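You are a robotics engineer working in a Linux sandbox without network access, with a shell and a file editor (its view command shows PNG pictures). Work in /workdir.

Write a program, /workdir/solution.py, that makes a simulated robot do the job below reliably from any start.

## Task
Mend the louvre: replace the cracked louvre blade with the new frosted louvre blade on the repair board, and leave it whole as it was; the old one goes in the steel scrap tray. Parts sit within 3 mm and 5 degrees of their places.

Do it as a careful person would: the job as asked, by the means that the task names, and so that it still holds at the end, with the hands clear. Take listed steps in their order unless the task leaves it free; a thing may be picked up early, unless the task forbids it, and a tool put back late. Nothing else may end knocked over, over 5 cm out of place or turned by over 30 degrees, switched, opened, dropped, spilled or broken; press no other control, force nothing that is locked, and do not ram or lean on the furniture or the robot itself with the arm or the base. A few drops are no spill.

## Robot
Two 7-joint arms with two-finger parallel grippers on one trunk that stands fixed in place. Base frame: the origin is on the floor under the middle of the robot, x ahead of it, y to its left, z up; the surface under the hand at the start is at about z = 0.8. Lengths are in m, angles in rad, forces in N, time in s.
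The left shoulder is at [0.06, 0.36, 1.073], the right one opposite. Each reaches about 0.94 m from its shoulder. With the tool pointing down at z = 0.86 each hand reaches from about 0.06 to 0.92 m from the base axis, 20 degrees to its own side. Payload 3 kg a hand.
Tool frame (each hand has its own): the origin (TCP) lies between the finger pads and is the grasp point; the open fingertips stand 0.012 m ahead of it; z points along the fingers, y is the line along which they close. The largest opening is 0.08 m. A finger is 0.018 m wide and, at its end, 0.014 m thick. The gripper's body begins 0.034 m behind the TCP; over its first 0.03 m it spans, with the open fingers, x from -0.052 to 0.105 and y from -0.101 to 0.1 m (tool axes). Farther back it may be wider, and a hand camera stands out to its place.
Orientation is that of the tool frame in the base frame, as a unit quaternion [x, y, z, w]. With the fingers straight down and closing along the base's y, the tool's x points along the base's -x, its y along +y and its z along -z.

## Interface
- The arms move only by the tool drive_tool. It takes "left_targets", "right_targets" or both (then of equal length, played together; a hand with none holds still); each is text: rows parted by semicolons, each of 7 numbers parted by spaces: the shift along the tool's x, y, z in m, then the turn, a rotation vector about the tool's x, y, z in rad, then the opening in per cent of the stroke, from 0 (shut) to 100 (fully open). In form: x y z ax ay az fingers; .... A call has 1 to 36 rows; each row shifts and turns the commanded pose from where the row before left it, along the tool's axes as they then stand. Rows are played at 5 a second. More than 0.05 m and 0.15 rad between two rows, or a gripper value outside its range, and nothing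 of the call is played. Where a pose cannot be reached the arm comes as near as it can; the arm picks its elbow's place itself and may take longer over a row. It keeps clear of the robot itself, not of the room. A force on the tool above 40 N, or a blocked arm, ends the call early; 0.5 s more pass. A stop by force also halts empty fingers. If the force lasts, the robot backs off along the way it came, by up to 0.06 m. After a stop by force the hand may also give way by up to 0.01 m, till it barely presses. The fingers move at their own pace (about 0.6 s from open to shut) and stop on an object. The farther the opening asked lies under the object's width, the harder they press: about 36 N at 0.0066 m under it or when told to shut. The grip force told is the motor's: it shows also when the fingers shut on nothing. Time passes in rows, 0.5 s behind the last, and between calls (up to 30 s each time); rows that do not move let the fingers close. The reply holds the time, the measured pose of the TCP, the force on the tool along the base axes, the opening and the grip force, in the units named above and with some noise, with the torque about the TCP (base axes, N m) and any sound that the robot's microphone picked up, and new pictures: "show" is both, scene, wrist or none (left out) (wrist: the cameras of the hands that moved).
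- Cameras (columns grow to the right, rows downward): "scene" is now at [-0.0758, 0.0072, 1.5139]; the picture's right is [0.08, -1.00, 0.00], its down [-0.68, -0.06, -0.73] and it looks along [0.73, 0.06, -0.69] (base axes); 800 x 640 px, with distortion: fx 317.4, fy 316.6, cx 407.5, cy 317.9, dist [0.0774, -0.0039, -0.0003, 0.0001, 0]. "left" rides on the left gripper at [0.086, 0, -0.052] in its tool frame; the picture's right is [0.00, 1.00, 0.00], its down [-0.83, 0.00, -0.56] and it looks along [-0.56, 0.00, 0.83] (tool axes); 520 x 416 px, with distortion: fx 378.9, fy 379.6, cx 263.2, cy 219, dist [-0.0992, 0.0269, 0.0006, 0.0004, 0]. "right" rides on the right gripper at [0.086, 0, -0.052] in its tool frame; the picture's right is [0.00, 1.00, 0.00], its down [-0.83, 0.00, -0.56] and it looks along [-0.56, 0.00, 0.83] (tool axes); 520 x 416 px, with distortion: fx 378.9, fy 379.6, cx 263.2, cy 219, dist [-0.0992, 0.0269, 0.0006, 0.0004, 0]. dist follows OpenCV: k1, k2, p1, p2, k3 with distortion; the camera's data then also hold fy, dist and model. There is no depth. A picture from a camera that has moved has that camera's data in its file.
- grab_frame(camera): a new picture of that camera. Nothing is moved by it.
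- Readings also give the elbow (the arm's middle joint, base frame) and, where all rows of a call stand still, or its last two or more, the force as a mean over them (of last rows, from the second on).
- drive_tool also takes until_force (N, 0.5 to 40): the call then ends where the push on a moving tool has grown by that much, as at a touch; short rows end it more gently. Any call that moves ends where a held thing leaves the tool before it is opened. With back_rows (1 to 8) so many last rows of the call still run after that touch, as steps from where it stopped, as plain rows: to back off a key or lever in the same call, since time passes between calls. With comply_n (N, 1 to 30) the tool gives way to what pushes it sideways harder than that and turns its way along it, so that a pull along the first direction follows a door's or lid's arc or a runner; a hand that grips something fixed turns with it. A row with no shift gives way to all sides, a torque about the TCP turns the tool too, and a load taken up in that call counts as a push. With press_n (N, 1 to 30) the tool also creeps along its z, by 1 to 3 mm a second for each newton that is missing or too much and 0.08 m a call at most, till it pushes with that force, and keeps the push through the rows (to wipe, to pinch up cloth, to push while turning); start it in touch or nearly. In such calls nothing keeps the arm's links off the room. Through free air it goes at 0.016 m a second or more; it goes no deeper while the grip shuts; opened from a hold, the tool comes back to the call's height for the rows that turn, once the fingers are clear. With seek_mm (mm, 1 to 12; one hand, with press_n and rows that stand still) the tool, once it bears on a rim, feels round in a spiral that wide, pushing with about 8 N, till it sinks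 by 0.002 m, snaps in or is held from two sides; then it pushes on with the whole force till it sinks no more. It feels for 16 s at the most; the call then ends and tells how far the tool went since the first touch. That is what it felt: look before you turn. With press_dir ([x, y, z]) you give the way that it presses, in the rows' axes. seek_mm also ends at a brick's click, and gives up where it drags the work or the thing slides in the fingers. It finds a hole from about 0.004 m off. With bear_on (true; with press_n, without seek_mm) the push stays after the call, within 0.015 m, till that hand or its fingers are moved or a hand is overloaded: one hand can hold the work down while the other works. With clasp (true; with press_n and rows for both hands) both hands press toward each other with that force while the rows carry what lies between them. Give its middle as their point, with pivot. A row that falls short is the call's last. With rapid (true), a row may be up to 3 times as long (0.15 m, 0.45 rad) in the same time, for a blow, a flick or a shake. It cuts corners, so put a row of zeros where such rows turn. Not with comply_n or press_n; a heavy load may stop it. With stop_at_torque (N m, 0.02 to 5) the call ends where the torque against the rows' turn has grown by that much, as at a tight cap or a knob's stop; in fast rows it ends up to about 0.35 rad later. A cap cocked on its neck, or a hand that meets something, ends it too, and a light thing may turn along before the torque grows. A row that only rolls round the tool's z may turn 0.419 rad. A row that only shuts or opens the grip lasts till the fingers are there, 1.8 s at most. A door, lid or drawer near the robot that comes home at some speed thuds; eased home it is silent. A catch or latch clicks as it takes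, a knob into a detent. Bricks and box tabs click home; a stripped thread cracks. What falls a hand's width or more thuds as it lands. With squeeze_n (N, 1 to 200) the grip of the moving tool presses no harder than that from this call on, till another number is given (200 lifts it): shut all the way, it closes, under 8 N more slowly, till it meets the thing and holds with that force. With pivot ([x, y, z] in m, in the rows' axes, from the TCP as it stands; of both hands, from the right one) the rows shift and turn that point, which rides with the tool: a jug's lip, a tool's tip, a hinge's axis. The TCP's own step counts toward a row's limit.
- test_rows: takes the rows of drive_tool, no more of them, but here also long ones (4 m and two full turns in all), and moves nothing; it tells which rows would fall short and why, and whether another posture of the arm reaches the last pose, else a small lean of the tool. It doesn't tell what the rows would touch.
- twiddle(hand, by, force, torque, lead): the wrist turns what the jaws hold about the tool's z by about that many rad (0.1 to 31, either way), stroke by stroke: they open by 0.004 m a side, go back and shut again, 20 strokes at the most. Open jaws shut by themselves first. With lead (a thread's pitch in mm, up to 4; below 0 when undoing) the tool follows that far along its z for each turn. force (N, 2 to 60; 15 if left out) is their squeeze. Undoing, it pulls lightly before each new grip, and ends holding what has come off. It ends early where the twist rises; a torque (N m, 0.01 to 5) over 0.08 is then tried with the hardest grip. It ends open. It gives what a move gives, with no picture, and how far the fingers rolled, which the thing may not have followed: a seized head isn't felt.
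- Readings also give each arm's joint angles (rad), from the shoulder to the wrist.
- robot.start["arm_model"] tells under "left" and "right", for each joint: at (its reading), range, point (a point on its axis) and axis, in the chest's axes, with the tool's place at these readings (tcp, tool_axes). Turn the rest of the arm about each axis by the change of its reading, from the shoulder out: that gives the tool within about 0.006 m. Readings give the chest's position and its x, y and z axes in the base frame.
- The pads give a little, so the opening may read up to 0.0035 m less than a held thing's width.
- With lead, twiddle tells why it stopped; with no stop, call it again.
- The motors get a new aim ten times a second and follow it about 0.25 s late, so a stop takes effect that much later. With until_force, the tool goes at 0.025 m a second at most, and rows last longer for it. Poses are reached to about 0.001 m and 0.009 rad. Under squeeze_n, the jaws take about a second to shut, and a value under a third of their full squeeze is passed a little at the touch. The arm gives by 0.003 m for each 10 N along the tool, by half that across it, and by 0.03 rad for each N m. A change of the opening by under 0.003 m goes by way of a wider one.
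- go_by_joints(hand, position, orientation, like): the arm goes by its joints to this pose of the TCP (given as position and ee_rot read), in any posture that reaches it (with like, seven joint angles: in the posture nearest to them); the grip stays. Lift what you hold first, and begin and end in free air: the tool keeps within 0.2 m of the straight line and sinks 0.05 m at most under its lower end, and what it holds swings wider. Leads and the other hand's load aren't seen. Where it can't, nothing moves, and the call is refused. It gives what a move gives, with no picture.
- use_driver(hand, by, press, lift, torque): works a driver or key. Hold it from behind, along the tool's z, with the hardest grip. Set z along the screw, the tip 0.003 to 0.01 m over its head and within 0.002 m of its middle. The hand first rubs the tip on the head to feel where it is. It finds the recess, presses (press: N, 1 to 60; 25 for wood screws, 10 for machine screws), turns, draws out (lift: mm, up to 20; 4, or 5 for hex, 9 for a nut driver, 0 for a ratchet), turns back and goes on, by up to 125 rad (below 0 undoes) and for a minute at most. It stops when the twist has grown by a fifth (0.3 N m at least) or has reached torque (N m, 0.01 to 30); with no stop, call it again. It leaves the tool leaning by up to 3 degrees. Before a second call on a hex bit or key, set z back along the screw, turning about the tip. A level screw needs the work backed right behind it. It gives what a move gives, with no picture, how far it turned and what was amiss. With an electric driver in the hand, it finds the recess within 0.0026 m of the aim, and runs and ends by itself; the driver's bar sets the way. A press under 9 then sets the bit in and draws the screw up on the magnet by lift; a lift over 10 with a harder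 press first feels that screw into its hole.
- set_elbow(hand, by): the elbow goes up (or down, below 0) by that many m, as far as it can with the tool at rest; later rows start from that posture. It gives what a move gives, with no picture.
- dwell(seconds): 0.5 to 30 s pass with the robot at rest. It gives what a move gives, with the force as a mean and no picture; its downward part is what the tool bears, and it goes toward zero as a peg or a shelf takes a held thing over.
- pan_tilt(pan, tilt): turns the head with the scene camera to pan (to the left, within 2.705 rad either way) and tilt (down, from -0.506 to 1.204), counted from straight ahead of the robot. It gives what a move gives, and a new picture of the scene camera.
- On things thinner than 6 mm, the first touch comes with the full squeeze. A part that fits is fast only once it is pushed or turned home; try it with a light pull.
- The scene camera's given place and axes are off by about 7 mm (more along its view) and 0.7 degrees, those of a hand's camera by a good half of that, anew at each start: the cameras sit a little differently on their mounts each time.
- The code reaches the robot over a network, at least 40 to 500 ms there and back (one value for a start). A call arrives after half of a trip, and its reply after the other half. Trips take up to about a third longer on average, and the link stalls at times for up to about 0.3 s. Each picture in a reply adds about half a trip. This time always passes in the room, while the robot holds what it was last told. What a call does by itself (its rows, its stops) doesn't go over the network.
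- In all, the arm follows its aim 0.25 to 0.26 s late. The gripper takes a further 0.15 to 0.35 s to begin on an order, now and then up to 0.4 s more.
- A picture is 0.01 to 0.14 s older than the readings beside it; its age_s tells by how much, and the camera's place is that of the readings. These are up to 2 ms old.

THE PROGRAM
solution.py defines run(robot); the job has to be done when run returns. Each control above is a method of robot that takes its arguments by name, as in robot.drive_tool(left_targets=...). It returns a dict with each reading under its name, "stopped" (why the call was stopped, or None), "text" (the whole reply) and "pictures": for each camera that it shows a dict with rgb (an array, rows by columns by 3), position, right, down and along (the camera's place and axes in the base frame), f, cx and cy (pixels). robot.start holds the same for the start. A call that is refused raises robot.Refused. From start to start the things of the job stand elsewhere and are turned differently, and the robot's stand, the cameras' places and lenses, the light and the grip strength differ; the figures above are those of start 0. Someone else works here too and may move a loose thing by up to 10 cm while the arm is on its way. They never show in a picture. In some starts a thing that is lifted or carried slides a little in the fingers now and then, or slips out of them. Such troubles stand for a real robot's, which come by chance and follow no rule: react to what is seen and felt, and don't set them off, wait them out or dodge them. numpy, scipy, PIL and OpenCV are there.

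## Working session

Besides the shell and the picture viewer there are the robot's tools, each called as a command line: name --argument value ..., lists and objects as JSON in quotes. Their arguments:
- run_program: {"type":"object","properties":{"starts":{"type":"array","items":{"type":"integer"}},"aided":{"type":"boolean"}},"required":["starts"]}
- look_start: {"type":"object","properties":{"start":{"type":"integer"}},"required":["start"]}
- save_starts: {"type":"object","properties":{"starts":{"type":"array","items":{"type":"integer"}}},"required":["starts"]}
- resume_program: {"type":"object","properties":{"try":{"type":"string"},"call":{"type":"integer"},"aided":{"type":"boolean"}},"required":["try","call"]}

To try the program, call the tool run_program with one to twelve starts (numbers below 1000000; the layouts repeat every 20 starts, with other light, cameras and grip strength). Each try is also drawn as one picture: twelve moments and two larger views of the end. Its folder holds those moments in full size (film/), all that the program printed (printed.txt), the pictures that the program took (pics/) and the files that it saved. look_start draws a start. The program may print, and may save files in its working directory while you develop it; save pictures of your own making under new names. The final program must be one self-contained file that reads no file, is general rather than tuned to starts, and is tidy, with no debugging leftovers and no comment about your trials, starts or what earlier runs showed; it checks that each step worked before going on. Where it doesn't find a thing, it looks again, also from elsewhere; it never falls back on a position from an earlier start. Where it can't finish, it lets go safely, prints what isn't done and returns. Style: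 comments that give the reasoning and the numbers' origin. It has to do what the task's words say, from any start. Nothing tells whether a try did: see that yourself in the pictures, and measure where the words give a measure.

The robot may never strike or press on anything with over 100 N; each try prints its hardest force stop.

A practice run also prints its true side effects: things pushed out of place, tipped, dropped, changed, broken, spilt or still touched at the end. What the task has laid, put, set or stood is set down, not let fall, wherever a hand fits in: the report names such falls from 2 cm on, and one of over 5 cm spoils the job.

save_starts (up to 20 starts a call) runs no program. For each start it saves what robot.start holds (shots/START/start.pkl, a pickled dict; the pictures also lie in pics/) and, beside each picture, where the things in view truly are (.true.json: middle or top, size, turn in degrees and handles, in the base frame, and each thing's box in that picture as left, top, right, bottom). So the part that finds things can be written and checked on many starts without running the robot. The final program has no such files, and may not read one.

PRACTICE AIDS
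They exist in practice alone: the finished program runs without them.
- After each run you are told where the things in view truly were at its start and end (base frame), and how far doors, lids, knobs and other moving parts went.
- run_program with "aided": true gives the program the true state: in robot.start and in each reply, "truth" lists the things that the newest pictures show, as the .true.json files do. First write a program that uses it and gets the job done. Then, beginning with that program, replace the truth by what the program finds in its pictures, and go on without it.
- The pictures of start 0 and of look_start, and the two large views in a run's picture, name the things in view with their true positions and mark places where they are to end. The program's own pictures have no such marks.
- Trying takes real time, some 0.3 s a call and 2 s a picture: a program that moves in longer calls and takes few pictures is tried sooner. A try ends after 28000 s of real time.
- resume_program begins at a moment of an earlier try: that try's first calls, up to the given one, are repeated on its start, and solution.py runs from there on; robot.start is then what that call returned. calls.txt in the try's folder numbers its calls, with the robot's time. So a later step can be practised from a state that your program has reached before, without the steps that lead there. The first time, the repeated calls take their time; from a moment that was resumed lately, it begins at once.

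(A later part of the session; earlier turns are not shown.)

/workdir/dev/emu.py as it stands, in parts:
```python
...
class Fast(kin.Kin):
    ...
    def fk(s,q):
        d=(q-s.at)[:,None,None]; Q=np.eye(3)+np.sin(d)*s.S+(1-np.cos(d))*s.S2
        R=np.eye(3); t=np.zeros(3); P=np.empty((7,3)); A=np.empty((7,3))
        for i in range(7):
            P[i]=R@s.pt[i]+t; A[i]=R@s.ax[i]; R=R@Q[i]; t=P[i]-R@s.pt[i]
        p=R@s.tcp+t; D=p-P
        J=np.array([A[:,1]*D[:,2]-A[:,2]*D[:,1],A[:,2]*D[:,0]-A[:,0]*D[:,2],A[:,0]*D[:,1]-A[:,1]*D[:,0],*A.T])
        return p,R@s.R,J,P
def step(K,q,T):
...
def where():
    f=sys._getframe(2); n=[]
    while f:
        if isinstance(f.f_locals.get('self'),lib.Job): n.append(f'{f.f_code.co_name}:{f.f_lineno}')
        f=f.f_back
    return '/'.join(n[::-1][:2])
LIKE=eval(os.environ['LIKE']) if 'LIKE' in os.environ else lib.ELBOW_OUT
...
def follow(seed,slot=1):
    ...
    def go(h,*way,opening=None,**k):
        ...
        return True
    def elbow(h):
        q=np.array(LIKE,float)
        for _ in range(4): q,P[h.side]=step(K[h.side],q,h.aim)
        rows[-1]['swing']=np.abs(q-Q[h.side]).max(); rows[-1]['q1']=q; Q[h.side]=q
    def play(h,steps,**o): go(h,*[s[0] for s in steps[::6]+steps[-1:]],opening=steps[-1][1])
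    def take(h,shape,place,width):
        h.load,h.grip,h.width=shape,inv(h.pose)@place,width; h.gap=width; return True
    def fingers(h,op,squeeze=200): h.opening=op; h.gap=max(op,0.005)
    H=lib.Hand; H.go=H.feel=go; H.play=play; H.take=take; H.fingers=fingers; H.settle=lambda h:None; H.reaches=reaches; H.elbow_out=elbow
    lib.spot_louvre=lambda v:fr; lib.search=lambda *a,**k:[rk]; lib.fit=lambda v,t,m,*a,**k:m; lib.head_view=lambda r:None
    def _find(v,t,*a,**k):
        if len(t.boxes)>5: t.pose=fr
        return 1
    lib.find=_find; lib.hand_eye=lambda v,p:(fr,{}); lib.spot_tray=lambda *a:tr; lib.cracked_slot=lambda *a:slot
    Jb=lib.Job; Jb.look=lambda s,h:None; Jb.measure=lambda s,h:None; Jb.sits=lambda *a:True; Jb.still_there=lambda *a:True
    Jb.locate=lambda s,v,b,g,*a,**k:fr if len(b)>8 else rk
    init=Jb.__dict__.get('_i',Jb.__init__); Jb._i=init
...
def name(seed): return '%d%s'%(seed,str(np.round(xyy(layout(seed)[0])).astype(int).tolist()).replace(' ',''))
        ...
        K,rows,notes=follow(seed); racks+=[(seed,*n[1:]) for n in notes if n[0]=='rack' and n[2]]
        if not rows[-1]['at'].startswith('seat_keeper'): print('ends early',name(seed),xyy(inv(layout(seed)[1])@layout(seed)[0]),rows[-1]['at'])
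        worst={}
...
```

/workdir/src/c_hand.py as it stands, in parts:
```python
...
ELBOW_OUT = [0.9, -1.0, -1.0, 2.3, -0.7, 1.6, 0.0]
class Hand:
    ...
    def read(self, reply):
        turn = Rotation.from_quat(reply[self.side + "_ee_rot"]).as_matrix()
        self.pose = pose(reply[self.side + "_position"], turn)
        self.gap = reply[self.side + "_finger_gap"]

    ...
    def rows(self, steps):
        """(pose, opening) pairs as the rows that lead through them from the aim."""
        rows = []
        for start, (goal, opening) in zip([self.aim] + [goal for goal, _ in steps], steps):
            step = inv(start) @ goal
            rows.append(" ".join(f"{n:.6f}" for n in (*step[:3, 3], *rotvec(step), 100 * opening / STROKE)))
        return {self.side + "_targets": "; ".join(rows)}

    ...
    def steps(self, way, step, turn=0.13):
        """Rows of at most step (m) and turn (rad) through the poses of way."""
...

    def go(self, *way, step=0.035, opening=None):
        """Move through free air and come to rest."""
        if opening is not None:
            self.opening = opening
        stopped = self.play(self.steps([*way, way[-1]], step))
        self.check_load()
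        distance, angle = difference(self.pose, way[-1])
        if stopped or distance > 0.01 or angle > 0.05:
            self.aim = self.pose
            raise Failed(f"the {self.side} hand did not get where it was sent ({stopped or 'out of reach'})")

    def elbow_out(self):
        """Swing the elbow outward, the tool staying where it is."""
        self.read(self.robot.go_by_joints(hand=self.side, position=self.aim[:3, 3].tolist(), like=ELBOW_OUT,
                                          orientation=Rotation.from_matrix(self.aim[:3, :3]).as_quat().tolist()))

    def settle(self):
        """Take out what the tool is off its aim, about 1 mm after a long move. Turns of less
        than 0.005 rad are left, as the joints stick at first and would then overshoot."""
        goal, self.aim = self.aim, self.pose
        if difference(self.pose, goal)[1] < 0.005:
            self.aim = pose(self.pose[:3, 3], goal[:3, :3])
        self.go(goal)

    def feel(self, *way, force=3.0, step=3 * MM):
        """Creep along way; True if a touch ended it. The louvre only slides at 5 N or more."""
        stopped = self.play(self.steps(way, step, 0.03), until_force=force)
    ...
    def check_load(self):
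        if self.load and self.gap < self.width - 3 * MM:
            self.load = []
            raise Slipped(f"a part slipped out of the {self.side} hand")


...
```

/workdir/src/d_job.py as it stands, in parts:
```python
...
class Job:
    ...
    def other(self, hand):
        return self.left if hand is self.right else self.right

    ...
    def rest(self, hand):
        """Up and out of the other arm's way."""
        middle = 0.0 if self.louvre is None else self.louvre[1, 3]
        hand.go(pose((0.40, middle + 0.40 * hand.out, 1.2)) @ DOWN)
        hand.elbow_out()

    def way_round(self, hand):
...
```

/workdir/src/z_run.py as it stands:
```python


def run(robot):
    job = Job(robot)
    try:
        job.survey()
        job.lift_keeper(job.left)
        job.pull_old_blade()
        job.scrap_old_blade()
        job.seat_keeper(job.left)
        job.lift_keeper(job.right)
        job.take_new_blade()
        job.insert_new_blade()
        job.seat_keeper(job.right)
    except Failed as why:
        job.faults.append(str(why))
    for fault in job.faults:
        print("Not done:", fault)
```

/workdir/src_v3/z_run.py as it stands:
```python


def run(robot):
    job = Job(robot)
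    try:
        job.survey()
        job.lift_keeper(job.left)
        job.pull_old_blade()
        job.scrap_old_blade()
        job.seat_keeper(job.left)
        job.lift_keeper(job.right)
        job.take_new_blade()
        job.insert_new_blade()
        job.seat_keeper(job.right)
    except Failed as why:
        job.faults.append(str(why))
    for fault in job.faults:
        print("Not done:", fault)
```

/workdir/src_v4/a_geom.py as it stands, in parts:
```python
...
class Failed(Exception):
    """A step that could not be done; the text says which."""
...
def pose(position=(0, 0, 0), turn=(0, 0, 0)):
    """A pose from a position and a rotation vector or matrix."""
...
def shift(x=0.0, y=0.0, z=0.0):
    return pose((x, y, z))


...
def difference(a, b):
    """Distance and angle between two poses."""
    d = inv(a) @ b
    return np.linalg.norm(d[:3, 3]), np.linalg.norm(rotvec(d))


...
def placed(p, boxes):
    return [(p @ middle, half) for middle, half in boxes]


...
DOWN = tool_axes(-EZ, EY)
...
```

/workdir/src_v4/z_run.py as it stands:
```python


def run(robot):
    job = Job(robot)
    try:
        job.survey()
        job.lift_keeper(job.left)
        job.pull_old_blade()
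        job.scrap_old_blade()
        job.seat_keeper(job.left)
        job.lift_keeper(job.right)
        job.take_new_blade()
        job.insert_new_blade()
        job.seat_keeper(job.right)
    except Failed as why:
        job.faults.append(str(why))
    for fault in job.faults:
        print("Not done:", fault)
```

run_program --starts '[40,59]' --aided true

```text
start 40: the program ran to its end; ended at 103 s after 50 calls; force stops 0; side effects: none; picture: runs/021_start40/film.png
truly, at the start (base frame, m): louvre frame middle [0.575, 0.14, 0.933], turned -97.0 degrees; frosted louvre blade middle [0.575, 0.14, 0.874], turned -97.0 degrees; frosted louvre blade middle [0.541, 0.33, 0.857], turned -1.0 degrees; frosted louvre blade middle [0.575, 0.14, 0.986], turned -97.0 degrees; red keeper bar middle [0.546, 0.081, 0.956], turned -97.0 degrees; cracked louvre blade middle [0.575, 0.14, 0.93], turned -97.0 degrees; steel scrap tray top [0.533, -0.09, 0.813], turned -91.0 degrees; top square of the stack middle [0.775, 0.366, 0.973], turned -89.0 degrees; stacked glass square middle [0.777, 0.365, 0.968], turned -90.0 degrees; stacked glass square middle [0.774, 0.367, 0.963], turned -90.0 degrees; steel scrap tray middle [0.533, -0.09, 0.826], turned -91.0 degrees; stacked glass square middle [0.774, 0.366, 0.958], turned -90.0 degrees; stacked glass square middle [0.774, 0.364, 0.953], turned -89.0 degrees; stacked glass square middle [0.774, 0.365, 0.948], turned -89.0 degrees; stacked glass square middle [0.774, 0.366, 0.943], turned -89.0 degrees; stacked glass square middle [0.772, 0.365, 0.938], turned -89.0 degrees
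truly, at the end (base frame, m): louvre frame middle [0.575, 0.14, 0.933], turned -97.0 degrees; frosted louvre blade middle [0.575, 0.14, 0.874], turned -97.0 degrees; frosted louvre blade middle [0.541, 0.33, 0.857], turned -1.0 degrees; frosted louvre blade middle [0.575, 0.14, 0.986], turned -97.0 degrees; red keeper bar middle [0.546, 0.081, 0.956], turned -97.0 degrees; cracked louvre blade middle [0.575, 0.14, 0.93], turned -97.0 degrees; steel scrap tray top [0.533, -0.09, 0.813], turned -91.0 degrees; first square of the single glass strip middle [0.402, -0.297, 0.802], turned -91.0 degrees; second square of the single glass strip middle [0.511, -0.299, 0.802], turned -91.0 degrees; steel scrap tray middle [0.533, -0.09, 0.826], turned -91.0 degrees; single glass square middle [0.408, -0.467, 0.802], turned -83.0 degrees
1.  -0.4  0.7] rot [ 4.  2. -2.] foot [ 1.3 -1.3]
 learn top [-1.6  1.  -0.6] rot [-4. -2. -2.] foot [-1.9  1.9]
 learn top [ 0.8  0.6 -1.2] rot [-4. -2. -2.] foot [0.4 1.5]
 learn top [-0.1 -1.2  0.4] rot [6. 4. 6.] foot [ 0.7 -2.5]
 learn top [ 1.2  0.4 -0.2] rot [-4. -4. -4.] foot [0.4 1.3]
 on 0.003 top [ 1.3  0.4 -0.7] rot [-4. -4. -4.] foot [0.5 1.3]
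 on 0.006 top [1.4 0.4 0.5] rot [-4. -4. -4.] foot [0.6 1.3]
 on 0.012 top [-0.2 -0.5 -0.7] rot [-4. -4. -4.] foot [-0.9  0.4]
 again top [ 0.2 -0.4 -0.7] rot [ 0.  0. -2.] foot [ 0.2 -0.4]
 direct top [-0.4  0.7 -0.2] rot [ 0.  0. -2.] foot [-0.4  0.7]
 direct top [ 0.  -0.5  0.5] rot [ 0.  0. -2.] foot [ 0.  -0.5]
 direct top [ 0.8  0.2 -0.7] rot [0. 0. 6.] foot [0.8 0.2]
 direct top [0.4 0.1 0.3] rot [ 0.  0. -2.] foot [0.4 0.1]
 direct top [-1.  -0.4  0.5] rot [ 0.  0. -2.] foot [-1.  -0.4]
 dwell top [-1.  -0.4  0.5] rot [ 0.  0. -2.] foot [-1.  -0.4]
 dwell top [-1.  -0.4  0.5] rot [ 0.  0. -2.] foot [-1.  -0.4]
 on 0.003 top [-0.8 -0.4  0.1] rot [ 0.  0. -2.] foot [-0.8 -0.4]
 on 0.006 top [-1.  -0.6  0.6] rot [ 0.  0. -2.] foot [-1.  -0.6]
 on 0.012 top [-1.1 -0.7  0.3] rot [ 0.  0. -2.] foot [-1.1 -0.7]
left first top [0.3 1.1 0.6] rot [ 0.  0. -2.] foot [0.3 1.1]
 repeat top [-0.2  0.1  1.3] rot [ 0.  0. -2.] foot [-0.2  0.1]
 repeat top [ 0.1 -0.1  1.4] rot [ 0.  0. -2.] foot [ 0.1 -0.1]
 learn top [-0.5  1.3 -0.1] rot [ 0.  0. -2.] foot [-0.5  1.3]
 learn top [ 0.3 -1.7  0.2] rot [ 0.  0. -2.] foot [ 0.3 -1.7]
 learn top [ 0.4  0.1 -0.2] rot [ 0.  0. -2.] foot [0.4 0.1]
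 learn top [ 0.2  1.1 -0.9] rot [0. 0. 8.] foot [0.2 1.1]
 on 0.003 top [ 0.   0.8 -0.6] rot [0. 0. 8.] foot [0.  0.8]
 on 0.006 top [-0.4 -0.1 -0.3] rot [0. 0. 8.] foot [-0.4 -0.1]
 on 0.012 top [-1.3  0.4  0.1] rot [0. 0. 8.] foot [-1.3  0.4]
 again top [-1.3  0.8  1.2] rot [-0. -2.  0.] foot [-1.7  0.8]
 direct top [0.8 0.2 0.1] rot [-0. -2.  0.] foot [0.4 0.2]
 direct top [-0.4  0.9  0.2] rot [-0. -2.  0.] foot [-0.8  0.9]
 direct top [ 0.2 -0.7  0.3] rot [3. 8. 0.] foot [ 1.9 -1.3]
 direct top [ 0.1 -0.5 -0.7] rot [-0. -2. -2.] foot [-0.3 -0.5]
 direct top [ 0.1 -0.4  0.4] rot [-0. -2. -2.] foot [-0.3 -0.4]
 dwell top [ 0.1 -0.4  0.3] rot [-0. -2. -2.] foot [-0.3 -0.4]
 dwell top [ 0.1 -0.4  0.3] rot [-0. -2. -2.] foot [-0.3 -0.4]
 on 0.003 top [ 0.7  0.9 -1.2] rot [-0. -2. -2.] foot [0.3 0.9]
 on 0.006 top [ 0.8  0.8 -0.6] rot [-0. -2. -2.] foot [0.4 0.8]
 on 0.012 top [ 0.2 -0.1 -0.6] rot [-0. -2. -2.] foot [-0.2 -0.1]

start 59: the program ran to its end; ended at 104 s after 50 calls; force stops 0; side effects: none; picture: runs/021_start59/film.png
truly, at the start (base frame, m): louvre frame middle [0.559, 0.05, 0.933], turned -84.0 degrees; frosted louvre blade middle [0.559, 0.05, 0.874], turned -84.0 degrees; frosted louvre blade middle [0.549, 0.232, 0.857], turned 0.0 degrees; frosted louvre blade middle [0.559, 0.05, 0.986], turned -84.0 degrees; red keeper bar middle [0.543, -0.014, 0.956], turned -84.0 degrees; cracked louvre blade middle [0.559, 0.05, 0.93], turned -84.0 degrees; steel scrap tray top [0.549, -0.188, 0.813], turned -90.0 degrees; top square of the stack middle [0.825, 0.315, 0.973], turned -89.0 degrees; stacked glass square middle [0.827, 0.315, 0.968], turned -90.0 degrees; stacked glass square middle [0.824, 0.317, 0.963],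 turned -90.0 degrees; stacked glass square middle [0.824, 0.316, 0.958], turned -90.0 degrees; stacked glass square middle [0.824, 0.314, 0.953], turned -89.0 degrees; stacked glass square middle [0.824, 0.315, 0.948], turned -89.0 degrees; stacked glass square middle [0.824, 0.315, 0.943], turned -89.0 degrees; stacked glass square middle [0.822, 0.315, 0.938], turned -89.0 degrees; stacked glass square middle [0.823, 0.315, 0.933], turned -89.0 degrees
truly, at the end (base frame, m): louvre frame middle [0.559, 0.05, 0.933], turned -84.0 degrees; frosted louvre blade middle [0.559, 0.05, 0.874], turned -84.0 degrees; frosted louvre blade middle [0.549, 0.232, 0.857], turned 0.0 degrees; frosted louvre blade middle [0.559, 0.05, 0.986], turned -84.0 degrees; red keeper bar middle [0.543, -0.014, 0.956], turned -84.0 degrees; cracked louvre blade middle [0.559, 0.05, 0.93], turned -84.0 degrees; steel scrap tray top [0.549, -0.188, 0.813], turned -90.0 degrees; first square of the single glass strip middle [0.452, -0.347, 0.802], turned -91.0 degrees; steel scrap tray middle [0.549, -0.188, 0.826], turned -90.0 degrees; second square of the single glass strip middle [0.561, -0.349, 0.802], turned -91.0 degrees
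]
 repeat top [ 0.6  1.6 -0.6] rot [ 4. -0. -6.] foot [0.6 0.8]
 learn top [ 0.6 -0.6  1. ] rot [-6.  2.  2.] foot [1.1 0.6]
 learn top [-1.5 -0.5 -1.3] rot [ 2. -0.  2.] foot [-1.5 -0.9]
 learn top [ 1.4 -0.8  0.6] rot [ 2. -0.  2.] foot [ 1.4 -1.2]
 learn top [-0.7  0.5  0.1] rot [ 2. -0.  2.] foot [-0.8  0.1]
 on 0.003 top [-2.1  0.9  0.4] rot [ 2. -0.  2.] foot [-2.1  0.5]
 on 0.006 top [-2.   1.   0.1] rot [ 2. -0.  2.] foot [-2.   0.5]
 on 0.012 top [-0.5  1.5  0.5] rot [ 2. -0.  2.] foot [-0.5  1.1]
 again top [ 1.5  1.3 -0.1] rot [ 2. -0.  2.] foot [1.5 0.9]
 direct top [-1.2 -0.7 -0.1] rot [ 2. -0. -6.] foot [-1.2 -1.2]
 direct top [0.1 0.1 0.2] rot [-6.  2.  2.] foot [0.6 1.3]
 direct top [0.  0.  0.1] rot [ 2. -0.  2.] foot [-0.  -0.4]
 direct top [1.1 0.2 0.2] rot [ 2. -0.  2.] foot [ 1.1 -0.3]
 direct top [0.2 0.1 0.1] rot [ 2. -0. -6.] foot [ 0.2 -0.3]
 dwell top [0.2 0.1 0.1] rot [ 2. -0. -6.] foot [ 0.2 -0.3]
 dwell top [0.2 0.1 0.1] rot [ 2. -0. -6.] foot [ 0.2 -0.3]
 on 0.003 top [-0.6 -1.   0.8] rot [ 2. -0. -6.] foot [-0.7 -1.4]
 on 0.006 top [-0.5 -0.7 -0.4] rot [ 2. -0. -6.] foot [-0.5 -1.2]
 on 0.012 top [-0.4  0.1 -0.1] rot [ 2. -0. -6.] foot [-0.4 -0.4]
left first top [0.3 0.4 0.8] rot [4. 4. 0.] foot [ 1.  -0.5]
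 repeat top [ 0.4 -0.6  0.3] rot [4. 4. 0.] foot [ 1.2 -1.5]
 repeat top [ 0.3 -0.6  1.2] rot [4. 4. 0.] foot [ 1.1 -1.5]
 learn top [-0.3  2.2 -0.1] rot [-6. -6.  0.] foot [-1.5  3.5]
 learn top [ 0.2 -0.8 -1.6] rot [4. 2. 2.] foot [ 0.6 -1.7]
 learn top [-0.1 -0.6  2.5] rot [-4.  2.  0.] foot [0.4 0.2]
 learn top [ 0.5  0.  -0.8] rot [-4.  2.  0.] foot [1.  0.8]
 on 0.003 top [-0.8  0.1 -0.5] rot [-4.  2.  0.] foot [-0.3  0.9]
 on 0.006 top [-0.1  0.2 -1.2] rot [-4.  2.  0.] foot [0.4 1. ]
 on 0.012 top [ 0.2 -0.  -0.3] rot [-4.  2.  0.] foot [0.7 0.8]
 again top [-0.2 -0.2  1.7] rot [-4.  2.  0.] foot [0.3 0.6]
 direct top [ 0.7 -0.3 -0.5] rot [ 6. -0.  2.] foot [ 0.6 -1.6]
 direct top [-0.6  0.7 -0.6] rot [-4.  2.  2.] foot [-0.1  1.5]
 direct top [0.2 0.2 0.8] rot [-0. -6. -6.] foot [-1.   0.3]
 direct top [ 0.4 -0.2  0.1] rot [2. 2. 0.] foot [ 0.8 -0.6]
 direct top [-0.6  0.1  0.1] rot [2. 2. 0.] foot [-0.2 -0.4]
 dwell top [-0.6 -0.   0. ] rot [2. 2. 0.] foot [-0.2 -0.5]
 dwell top [-0.6 -0.   0. ] rot [2. 2. 0.] foot [-0.2 -0.5]
 on 0.003 top [-0.8 -0.3 -0.5] rot [2. 2. 0.] foot [-0.5 -0.7]
 on 0.006 top [-1.  -0.3 -0.4] rot [2. 2. 0.] foot [-0.6 -0.7]
 on 0.012 top [-0.9 -0.4 -0.8] rot [2. 2. 0.] foot [-0.5 -0.8]
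```

```bash
cd /workdir && grep -l -i "slip" runs/*/dbg.txt runs/*/printed.txt runs/*/calls.txt 2>/dev/null; grep -i -B3 -h "slip" runs/*/dbg.txt | cut -c1-330 | head -30; cat dev/slides.py | head -30; ls runs | wc -l
```

```text
runs/013_start37/dbg.txt
runs/013_start37/printed.txt
#69 t189.2 lift_keeper:879 r rows 4 at [ 512.76  145.34 1044.69] err [-1.4  0.6  0.3  3.7 -2.6 -2.3] F [0.5, -0.4, -0.1] gap 0.0159 q [ 0.7  0.4  0.2  1.6 -0.1  1.2  1.2] 
#70 t191.3 lift_keeper:885 r rows 6 at [ 512.76  144.74 1069.39] err [-1.6  0.  -0.4  3.7 -2.6 -2.3] F [0.5, -0.1, -1.0] gap 0.0159 q [ 0.7  0.4  0.2  1.5 -0.1  1.2  1.2] 
#71 t193.6 lift_keeper:886 r rows 16 at [ 461.76  159.44 1117.3 ] err [-95.9 117.5  60.7   0.    0.  434. ] F [-0.7, -0.3, 0.2] gap 0.0 q [ 0.7  0.3  0.2  1.5 -0.1  1.3  1.2] stopped in row 7 (right hand): the held thing left the tool; the commanded pose is now the measured one
   FAILED lift_keeper:886 ('a part slipped out of the right hand',)
from lib import *
for run in sys.argv[1:]:
    d,fs,(log,fits)=runpics(run); print('==',run); last={}
    r={}
    for n,r1 in enumerate(log):
        r={**r,**r1}
        if not r.get('truth') or not r['pictures']: continue
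        for s in('left','right'):
            if not 0.003<r[s+'_finger_gap']<0.018: last.pop(s,None); continue
            T=pose(r[s+'_position'],Rotation.from_quat(r[s+'_ee_rot']).as_matrix()); want='keeper' if r[s+'_finger_gap']>0.012 else 'blade'
            c=[(apply(inv(T),t['centre'])*1e3,t) for t in r['truth'] if want in t['name'] and 'centre' in t]
            if not c: continue
            p,t=min(c,key=lambda x:np.linalg.norm(x[0]))
            if np.linalg.norm(p)<160 and (s not in last or np.abs(p-last[s]).max()>2): print(n,r['clock'],s,want,p.round(1),'tilt',t.get('tilt'),'gap',r[s+'_finger_gap'],'F',r[s+'_gripper_force']); last[s]=p
60
```

```bash
cd /workdir/dev && OMP_NUM_THREADS=1 python3 slides.py 13/37 17/47 17/52 17/55 17/56 17/57 17/59 17/61 20/40 20/47 20/50 20/54 15/57 15/62 15/37 2>&1 | cut -c1-120
```

```text
== 13/37
24 77.8 left keeper [-18.1   0.   89.7] tilt 0 gap 0.0158 F 27.3
34 105.0 right blade [ 1.6 -0.5 24.4] tilt 95 gap 0.0048 F 26.8
== 17/47
30 93.3 left keeper [-19.5  -0.3  92. ] tilt 0 gap 0.0155 F 41.2
42 120.5 right blade [ 1.1 -0.1 27. ] tilt 95 gap 0.0049 F 41.1
93 226.7 right keeper [-19.6  -0.2  92.1] tilt 0 gap 0.0157 F 40.8
106 260.6 left blade [22.7 -0.2 36.6] tilt 145 gap 0.0048 F 41.5
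== 17/52
30 89.0 left keeper [-19.5   0.6  91.1] tilt 0 gap 0.0157 F 26.4
42 113.2 right blade [ 0.2 -0.4 24.7] tilt 95 gap 0.0046 F 25.9
93 206.5 right keeper [-21.4  -0.1  90.3] tilt 0 gap 0.0156 F 26.3
114 248.9 left blade [-0.1 -0.  27.4] tilt 145 gap 0.005 F 25.9
== 17/55
30 90.9 left keeper [-21.1  -0.1  91.9] tilt 0 gap 0.0157 F 27.4
42 116.9 right blade [ 0.3  0.3 26.5] tilt 95 gap 0.005 F 27.8
93 220.4 right keeper [-21.5  -0.1  90.6] tilt 0 gap 0.0159 F 27.7
106 252.5 left blade [ 3.7 -0.  28.6] tilt 145 gap 0.0049 F 28.3
== 17/56
30 89.3 left keeper [-19.9   0.4  91.3] tilt 0 gap 0.0157 F 28.9
42 114.2 right blade [ 0.6  0.3 27.1] tilt 95 gap 0.0047 F 28.9
102 220.7 right keeper [-22.8  -0.4  90.5] tilt 0 gap 0.0155 F 28.6
115 248.4 left blade [-0.8 -0.2 24.8] tilt 145 gap 0.0048 F 29.5
== 17/57
30 96.0 left keeper [-19.4   0.4  91.2] tilt 0 gap 0.0158 F 28.1
42 125.9 right blade [ 0.6 -0.4 26.9] tilt 95 gap 0.005 F 28.2
93 232.1 right keeper [-18.9   0.2  90.6] tilt 0 gap 0.0156 F 27.8
114 279.7 left blade [-18.8   0.3  25.2] tilt 145 gap 0.0048 F 27.6
== 17/59
30 88.1 left keeper [-22.2   0.   90.8] tilt 0 gap 0.0157 F 24.0
42 114.2 right blade [-0.4 -0.2 23.3] tilt 95 gap 0.0048 F 23.9
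93 213.1 right keeper [-22.3   0.   93.2] tilt 0 gap 0.0161 F 24.1
114 255.7 left blade [-8.7 -0.1 25.5] tilt 145 gap 0.005 F 24.0
== 17/61
30 89.3 left keeper [-19.3  -0.2  90.6] tilt 0 gap 0.0158 F 25.0
42 115.0 right blade [ 1.2 -0.2 26.1] tilt 95 gap 0.0048 F 25.0
93 211.5 right keeper [-18.5   0.4  92.2] tilt 0 gap 0.0158 F 25.1
114 253.3 left blade [-3.5  0.  26.2] tilt 145 gap 0.0048 F 25.6
== 20/40
34 87.2 left keeper [-15.5   0.1  87.9] tilt 0 gap 0.0159 F 35.5
46 112.4 right blade [ 0.8  0.1 27.5] tilt 95 gap 0.0048 F 35.4
109 222.8 right keeper [-20.6   0.3  91.7] tilt 0 gap 0.0156 F 34.9
129 260.7 left blade [-2.7  0.2 24.7] tilt 145 gap 0.0049 F 35.2
== 20/47
34 94.0 left keeper [-19.9  -0.7  90.5] tilt 0 gap 0.0158 F 41.3
46 121.7 right blade [ 0.5  0.5 26.2] tilt 95 gap 0.0048 F 41.0
100 235.4 right keeper [-20.   -0.4  91.1] tilt 1 gap 0.0155 F 41.0
115 272.9 left blade [21.1  0.3 35.9] tilt 145 gap 0.0046 F 41.1
== 20/50
34 90.9 left keeper [-19.8  -0.1  91.3] tilt 0 gap 0.0158 F 22.0
46 115.9 right blade [ 1.2 -0.2 26. ] tilt 95 gap 0.0048 F 21.8
100 216.1 right keeper [-19.   -0.3  90.8] tilt 0 gap 0.0156 F 22.5
124 268.0 left blade [-24.1   0.2  24.7] tilt 145 gap 0.0051 F 22.0
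== 20/54
34 96.4 left keeper [-19.7  -0.3  90.7] tilt 0 gap 0.0158 F 39.7
46 124.8 right blade [ 0.4 -0.  25.5] tilt 95 gap 0.0048 F 39.6
100 239.7 right keeper [-19.2  -0.   91.8] tilt 1 gap 0.0155 F 39.5
116 278.7 left blade [14.3 -0.2 33.5] tilt 145 gap 0.0049 F 40.0
== 15/57
30 88.2 left keeper [-20.3  -0.4  90.1] tilt 0 gap 0.0157 F 27.6
41 116.9 right blade [ 1.   0.1 25.3] tilt 95 gap 0.0048 F 27.9
92 222.5 right keeper [-16.5   0.1  90.7] tilt 0 gap 0.0157 F 27.8
112 268.0 left blade [-21.1  -0.   25.1] tilt 145 gap 0.0048 F 28.1
== 15/62
30 79.0 left keeper [-21.4  -0.   90.6] tilt 0 gap 0.0155 F 32.8
41 102.6 right blade [ 0.7 -0.  27.5] tilt 95 gap 0.0051 F 32.7
92 190.9 right keeper [-19.2   0.5  91.8] tilt 0 gap 0.0156 F 33.2
112 229.4 left blade [-25.8  -0.1  25.2] tilt 145 gap 0.005 F 33.3
== 15/37
30 87.4 left keeper [-18.8   0.2  91. ] tilt 0 gap 0.016 F 26.5
41 114.7 right blade [ 0.6  0.3 25.1] tilt 94 gap 0.0047 F 27.0
92 225.8 right keeper [-18.7   0.3  91.3] tilt 0 gap 0.0158 F 27.2
112 271.4 left blade [-21.6  -0.2  25.3] tilt 145 gap 0.0051 F 27.0
```

View /workdir/runs/013_start37/film.png

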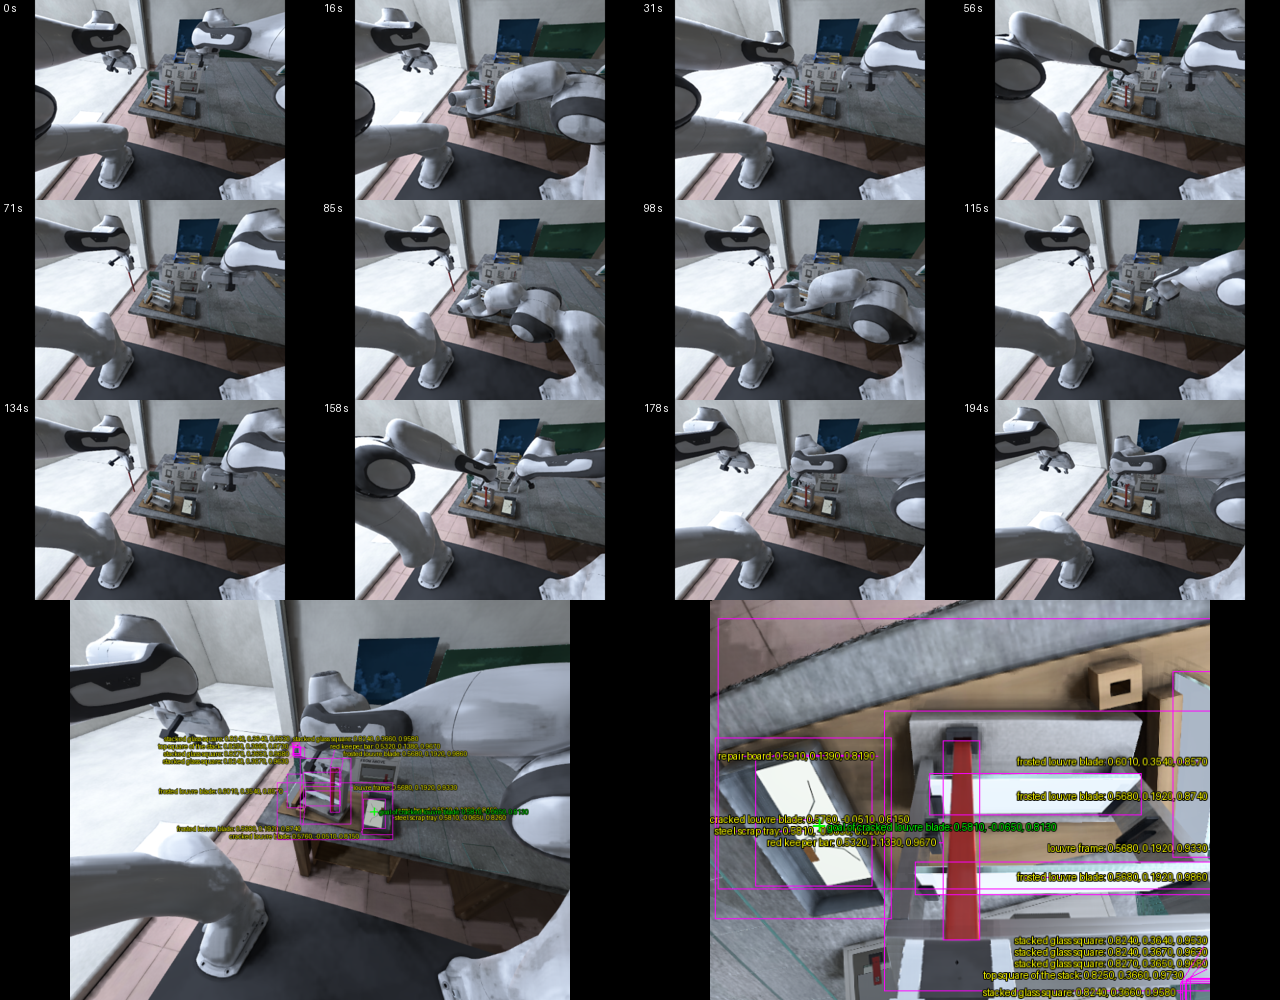

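```bash
cd /workdir && cp -r src src_v5 && python3 - <<'E'
p='src/c_hand.py'; s=open(p).read()
old=s[s.index("    def go(self"):s.index("    def settle(self)")]
new='''    def go(self, *way, step=0.035, opening=None):
        """Move through free air and come to rest."""
        if opening is not None:
            self.opening = opening
        self.check_arrival(self.play(self.steps([*way, way[-1]], step)))

    def swing(self, goal):
        """Move by the joints, in free air, to end with the elbow out. Along rows the arm keeps
        whatever posture it drifts into, and from some its wrist can't reach the slots."""
        try:
            reply = self.robot.go_by_joints(hand=self.side, position=goal[:3, 3].tolist(), like=ELBOW_OUT,
                                            orientation=Rotation.from_matrix(goal[:3, :3]).as_quat().tolist())
        except self.robot.Refused:
            return self.go(goal)
        self.read(reply)
        self.aim = self.pose if reply["stopped"] else goal
        self.check_arrival(reply["stopped"])

    def check_arrival(self, stopped):
        self.check_load()
        distance, angle = difference(self.pose, self.aim)
        if stopped or distance > 0.01 or angle > 0.05:
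            self.aim = self.pose
            raise Failed(f"the {self.side} hand did not get where it was sent ({stopped or 'out of reach'})")

'''
s=s.replace(old,new); open(p,'w').write(s)
p='src/d_job.py'; s=open(p).read()
s=s.replace('''        hand.go(pose((0.40, middle + 0.40 * hand.out, 1.2)) @ DOWN)
        hand.elbow_out()
''','''        hand.go(shift(z=max(0, 1.2 - hand.aim[2, 3])) @ hand.aim)
        hand.swing(pose((0.40, middle + 0.40 * hand.out, 1.2)) @ DOWN)
''')
open(p,'w').write(s)
p='dev/emu.py'; s=open(p).read()
old=s[s.index("    def elbow(h):"):s.index("    def play(h,")]
new='''    def elbow(h,goal):
        s=h.side; j=J[0]; o=j.other(h); at=where(); q=np.array(LIKE,float); q0=Q[s].copy(); a=h.aim[:3,3]; b=goal[:3,3]
        for _ in range(4): q,_P=step(K[s],q,goal)
        dev=sink=0; n=int(max(2,np.abs(q-q0).max()/0.1))
        for t in np.linspace(0,1,n+1)[1:]:
            Q[s]=q0+t*(q-q0); p,B,_,P[s]=K[s].fk(Q[s]); u=np.clip((p-a)@(b-a)/((b-a)@(b-a)+1e-9),0,1)
            dev=max(dev,np.linalg.norm(p-a-u*(b-a))); sink=max(sink,min(a[2],b[2])-p[2])
            rows.append(dict(side=s,at=at,pose=pose(p,B),way=t==1,gap=max(h.opening,h.width if h.load else 0),load=placed(h.grip,h.load),other=(o.pose,o.gap,placed(o.held,o.load)),blades=set(j.blades),keeper=j.keeper_in,
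                err=0,jump=0,q=dict(Q),P=dict(P),margin=np.minimum(Q[s]-K[s].lim[:,0],K[s].lim[:,1]-Q[s])))
        notes.append(('swing',at,s,round(dev,3),round(sink,3),q0.round(1).tolist())); h.aim=h.pose=goal
'''
s=s.replace(old,new).replace("H.elbow_out=elbow","H.swing=elbow")
s=s.replace("        if not rows[-1]['at']","        for n in notes:\n            if n[0]=='swing' and (n[3]>0.1 or n[4]>0.035): print(name(seed),*n[1:])\n        if not rows[-1]['at']")
open(p,'w').write(s)
E
cd dev && OMP_NUM_THREADS=1 python3 emu.py 60 2>&1 | tail -50
```

```text
0[575,140,-7] scrap_old_blade:1004/rest:763 right 0.184 0.184 [2.5, 0.6, -2.2, 2.1, 0.6, 1.5, 0.1]
7[515,58,-10] scrap_old_blade:1004/rest:763 right 0.197 0.197 [2.4, 0.7, -2.3, 2.1, 0.6, 1.5, -0.1]
7[515,58,-10] take_new_blade:1091/rest:763 left 0.06 0.054 [2.3, -0.4, -1.9, 1.5, -0.2, 1.9, 0.3]
19[559,50,6] scrap_old_blade:1004/rest:763 right 0.195 0.195 [2.3, 0.7, -2.3, 2.1, 0.6, 1.6, -0.2]
28[520,142,12] scrap_old_blade:1004/rest:763 right 0.182 0.182 [2.5, 0.6, -2.2, 2.0, 0.6, 1.5, 0.2]
28[520,142,12] take_new_blade:1091/rest:763 left 0.05 0.042 [2.0, -0.5, -1.8, 1.5, -0.4, 2.0, 0.1]
32[600,-50,21] seat_keeper:942/rest:763 left 0.125 0.0 [1.0, 0.7, -0.5, 0.8, 0.3, 1.7, 1.0]
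33[591,52,9] scrap_old_blade:1004/rest:763 right 0.184 0.184 [2.3, 0.6, -2.2, 2.1, 0.6, 1.5, 0.0]
39[589,17,-20] scrap_old_blade:1004/rest:763 right 0.19 0.19 [2.2, 0.7, -2.3, 2.1, 0.6, 1.5, -0.2]
41[574,88,5] scrap_old_blade:1004/rest:763 right 0.18 0.18 [2.3, 0.6, -2.2, 2.0, 0.6, 1.5, -0.1]
41[574,88,5] take_new_blade:1091/rest:763 left 0.196 0.196 [2.3, 0.6, -2.4, 2.1, 0.4, 1.5, -0.2]
45[578,70,19] scrap_old_blade:1004/rest:763 right 0.171 0.171 [2.2, 0.5, -2.2, 2.0, 0.5, 1.5, -0.1]
45[578,70,19] take_new_blade:1091/rest:763 left 0.062 0.054 [2.3, -0.4, -1.9, 1.4, -0.2, 1.9, 0.4]
50[527,90,-15] scrap_old_blade:1004/rest:763 right 0.175 0.175 [2.3, 0.6, -2.2, 2.0, 0.6, 1.5, -0.2]
52[594,112,-12] scrap_old_blade:1004/rest:763 right 0.189 0.188 [2.5, 0.6, -2.3, 2.1, 0.5, 1.5, 0.2]
55[606,122,6] scrap_old_blade:1004/rest:763 right 0.161 0.161 [2.3, 0.5, -2.1, 2.0, 0.5, 1.5, 0.1]
55[606,122,6] take_new_blade:1091/rest:763 left 0.072 0.043 [2.6, -0.7, -2.1, 1.0, -0.5, 2.1, 0.2]
63[488,-20,-7] take_new_blade:1091/rest:763 left 0.058 0.055 [1.6, 0.2, -1.5, 1.7, 0.2, 1.8, 0.1]
67[511,24,-12] take_new_blade:1091/rest:763 left 0.206 0.206 [2.4, 0.6, -2.4, 2.2, 0.4, 1.5, -0.2]
68[539,57,-17] take_new_blade:1091/rest:763 left 0.197 0.197 [2.3, 0.6, -2.4, 2.1, 0.4, 1.5, -0.2]
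0 of 60 ; leaning: [(7, 35, 22), (14, 20, 22), (15, 15, 22), (22, 35, 22), (24, 35, 22), (28, 0, 22), (32, 45, 22), (37, 5, 22), (42, 10, 22), (45, 35, 22), (53, 0, 22), (54, 10, 22), (55, 40, 22), (56, 45, 22), (57, 40, 22), (61, 25, 22), (63, 20, 22)]
```

```bash
cd /workdir/dev && export OMP_NUM_THREADS=1; (LIKE="[1.2,-1.3,-1.2,2.3,-1.1,1.8,0]" python3 emu.py 60 2>&1 | cut -c1-220 > /tmp/e1.txt) & (LIKE="[0.6,-0.9,-0.5,2.3,-0.4,1.6,0.2]" python3 emu.py 60 2>&1 | cut -c1-220 > /tmp/e2.txt); wait; tail -25 /tmp/e1.txt; echo; tail -25 /tmp/e2.txt
```

```text
53[508,-78,22] survey:864/rest:763 left 0.104 0 [0.4, 0.1, 0.1, 1.5, -0.0, 1.5, 0.5]
55[606,122,6] seat_keeper:942/rest:763 left 0.093 0.075 [2.6, -0.3, -1.8, 1.6, -0.3, 1.5, 0.8]
55[606,122,6] insert_new_blade:1135/rest:763 left 0.29 0.288 [1.5, 0.2, -1.5, 2.5, -2.7, -0.6, 2.1]
56[397,100,8] survey:864/rest:763 left 0.106 0 [0.1, -0.3, 0.2, 2.1, 0.1, 1.4, 0.3]
57[367,83,-6] survey:865/rest:763 right 0.103 0.0 [0.5, 0.1, 0.1, 1.6, -0.0, 1.4, 0.6]
59[526,-27,-26] seat_keeper:942/rest:763 left 0.09 0.077 [2.8, -0.2, -1.8, 1.7, -0.2, 1.4, 0.5]
61[489,27,28] survey:864/rest:763 left 0.109 0.0 [0.4, -0.0, 0.1, 1.6, 0.0, 1.5, 0.5]
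62[514,131,-2] survey:864/rest:763 left 0.116 0 [-0.0, -0.1, -0.0, 1.9, -0.0, 1.4, -0.0]
62[514,131,-2] seat_keeper:942/rest:763 right 0.07 0.063 [2.8, -0.3, -1.8, 1.6, -0.3, 1.5, 1.0]
63[488,-20,-7] survey:864/rest:763 left 0.108 0 [0.1, 0.1, 0.1, 1.7, -0.0, 1.4, 0.2]
63[488,-20,-7] survey:865/rest:763 right 0.101 0.0 [0.1, -0.1, 0.1, 1.9, 0.0, 1.4, 0.2]
64[508,61,22] survey:864/rest:763 left 0.135 0.0 [0.3, 0.1, 0.1, 1.4, -0.0, 1.6, 0.4]
64[508,61,22] scrap_old_blade:1004/rest:763 right 0.335 0.333 [1.6, 0.3, -1.6, 2.8, -2.0, -0.6, 2.1]
65[416,-78,-15] survey:865/rest:763 right 0.107 0.0 [0.2, -0.2, 0.1, 1.9, 0.0, 1.4, 0.3]
66[588,116,-18] survey:864/rest:763 left 0.107 0.0 [0.4, -0.2, 0.1, 2.0, 0.0, 1.4, 0.5]
68[539,57,-17] survey:864/rest:763 left 0.112 0.0 [0.1, -0.1, 0.1, 1.8, 0.0, 1.4, 0.2]
('left', 'insert_new_blade:1134', 6) 2 12[500,39,-13] -0.576; 55[606,122,6] -0.576
('left', 'lift_keeper:901', 1) 1 20[568,-84,-20] 0.035
('left', 'seat_keeper:923', 1) 1 32[600,-50,21] 0.164
('left', 'seat_keeper:928', 1) 1 58[532,-71,-14] 0.045
('left', 'seat_keeper:937', 1) 1 26[583,-4,10] 0.010
('right', 'scrap_old_blade:984', 6) 1 64[508,61,22] -0.576
('right', 'seat_keeper:923', 1) 1 17[568,191,-17] 0.135
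('right', 'survey:871/first_look:889', 1) 1 55[606,122,6] 0.107
8 of 60 ; leaning: [(7, 35, 22), (14, 20, 22), (15, 15, 22), (22, 35, 22), (24, 35, 22), (28, 0, 22), (32, 45, 22), (37, 5, 22), (42, 10, 22), (45, 35, 22), (53, 0, 22), (54, 10, 22), (55, 40, 22), (56, 45, 22), (57, 40,

2[422,75,3] scrap_old_blade:1004/rest:763 right 0.235 0.235 [2.5, 1.0, -2.5, 2.3, 0.6, 1.7, -0.3]
6[515,-56,-21] scrap_old_blade:1004/rest:763 right 0.214 0.214 [2.2, 0.9, -2.4, 2.3, 0.6, 1.7, -0.4]
8[535,-1,5] scrap_old_blade:1004/rest:763 right 0.219 0.219 [2.3, 0.9, -2.4, 2.3, 0.6, 1.6, -0.2]
14[490,32,25] scrap_old_blade:1004/rest:763 right 0.222 0.222 [2.4, 0.9, -2.4, 2.3, 0.6, 1.6, -0.2]
22[502,-23,20] scrap_old_blade:1004/rest:763 right 0.216 0.216 [2.2, 0.9, -2.4, 2.3, 0.6, 1.6, -0.5]
28[520,142,12] take_new_blade:1091/rest:763 left 0.059 0.05 [2.1, -0.3, -1.9, 1.5, -0.3, 1.9, 0.1]
29[548,-102,-9] scrap_old_blade:1004/rest:763 right 0.191 0.191 [2.1, 0.7, -2.3, 2.1, 0.6, 1.6, -0.3]
32[600,-50,21] seat_keeper:942/rest:763 left 0.113 0.0 [0.8, 0.6, -0.1, 0.8, 0.1, 1.7, 1.1]
42[339,140,16] scrap_old_blade:1004/rest:763 right 0.246 0.246 [2.8, 1.1, -2.5, 2.4, 0.6, 1.7, 0.0]
43[453,19,17] scrap_old_blade:1004/rest:763 right 0.228 0.228 [2.5, 1.0, -2.5, 2.3, 0.6, 1.7, -0.3]
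44[479,-58,-10] scrap_old_blade:1004/rest:763 right 0.205 0.205 [2.1, 0.8, -2.4, 2.2, 0.6, 1.6, -0.6]
53[508,-78,22] scrap_old_blade:1004/rest:763 right 0.19 0.19 [2.0, 0.7, -2.3, 2.1, 0.6, 1.6, -0.6]
56[397,100,8] scrap_old_blade:1004/rest:763 right 0.239 0.239 [2.7, 1.0, -2.5, 2.3, 0.6, 1.7, 0.0]
58[532,-71,-14] scrap_old_blade:1004/rest:763 right 0.218 0.218 [2.2, 0.9, -2.5, 2.3, 0.6, 1.7, -0.3]
61[489,27,28] scrap_old_blade:1004/rest:763 right 0.22 0.22 [2.3, 0.9, -2.4, 2.2, 0.6, 1.7, -0.4]
64[508,61,22] scrap_old_blade:1004/rest:763 right 0.225 0.225 [2.5, 0.9, -2.4, 2.3, 0.6, 1.6, 0.0]
66[588,116,-18] insert_new_blade:1135/rest:763 left 0.196 0.195 [-1.8, 0.7, 2.3, 2.1, -0.5, 1.5, -0.5]
67[511,24,-12] scrap_old_blade:1004/rest:763 right 0.223 0.223 [2.4, 0.9, -2.4, 2.3, 0.6, 1.6, -0.2]
0 of 60 ; leaning: [(7, 35, 22), (14, 20, 22), (15, 15, 22), (22, 35, 22), (24, 35, 22), (28, 0, 22), (32, 45, 22), (37, 5, 22), (42, 10, 22), (45, 35, 22), (53, 0, 22), (54, 10, 22), (55, 40, 22), (56, 45, 22), (57, 40,
```

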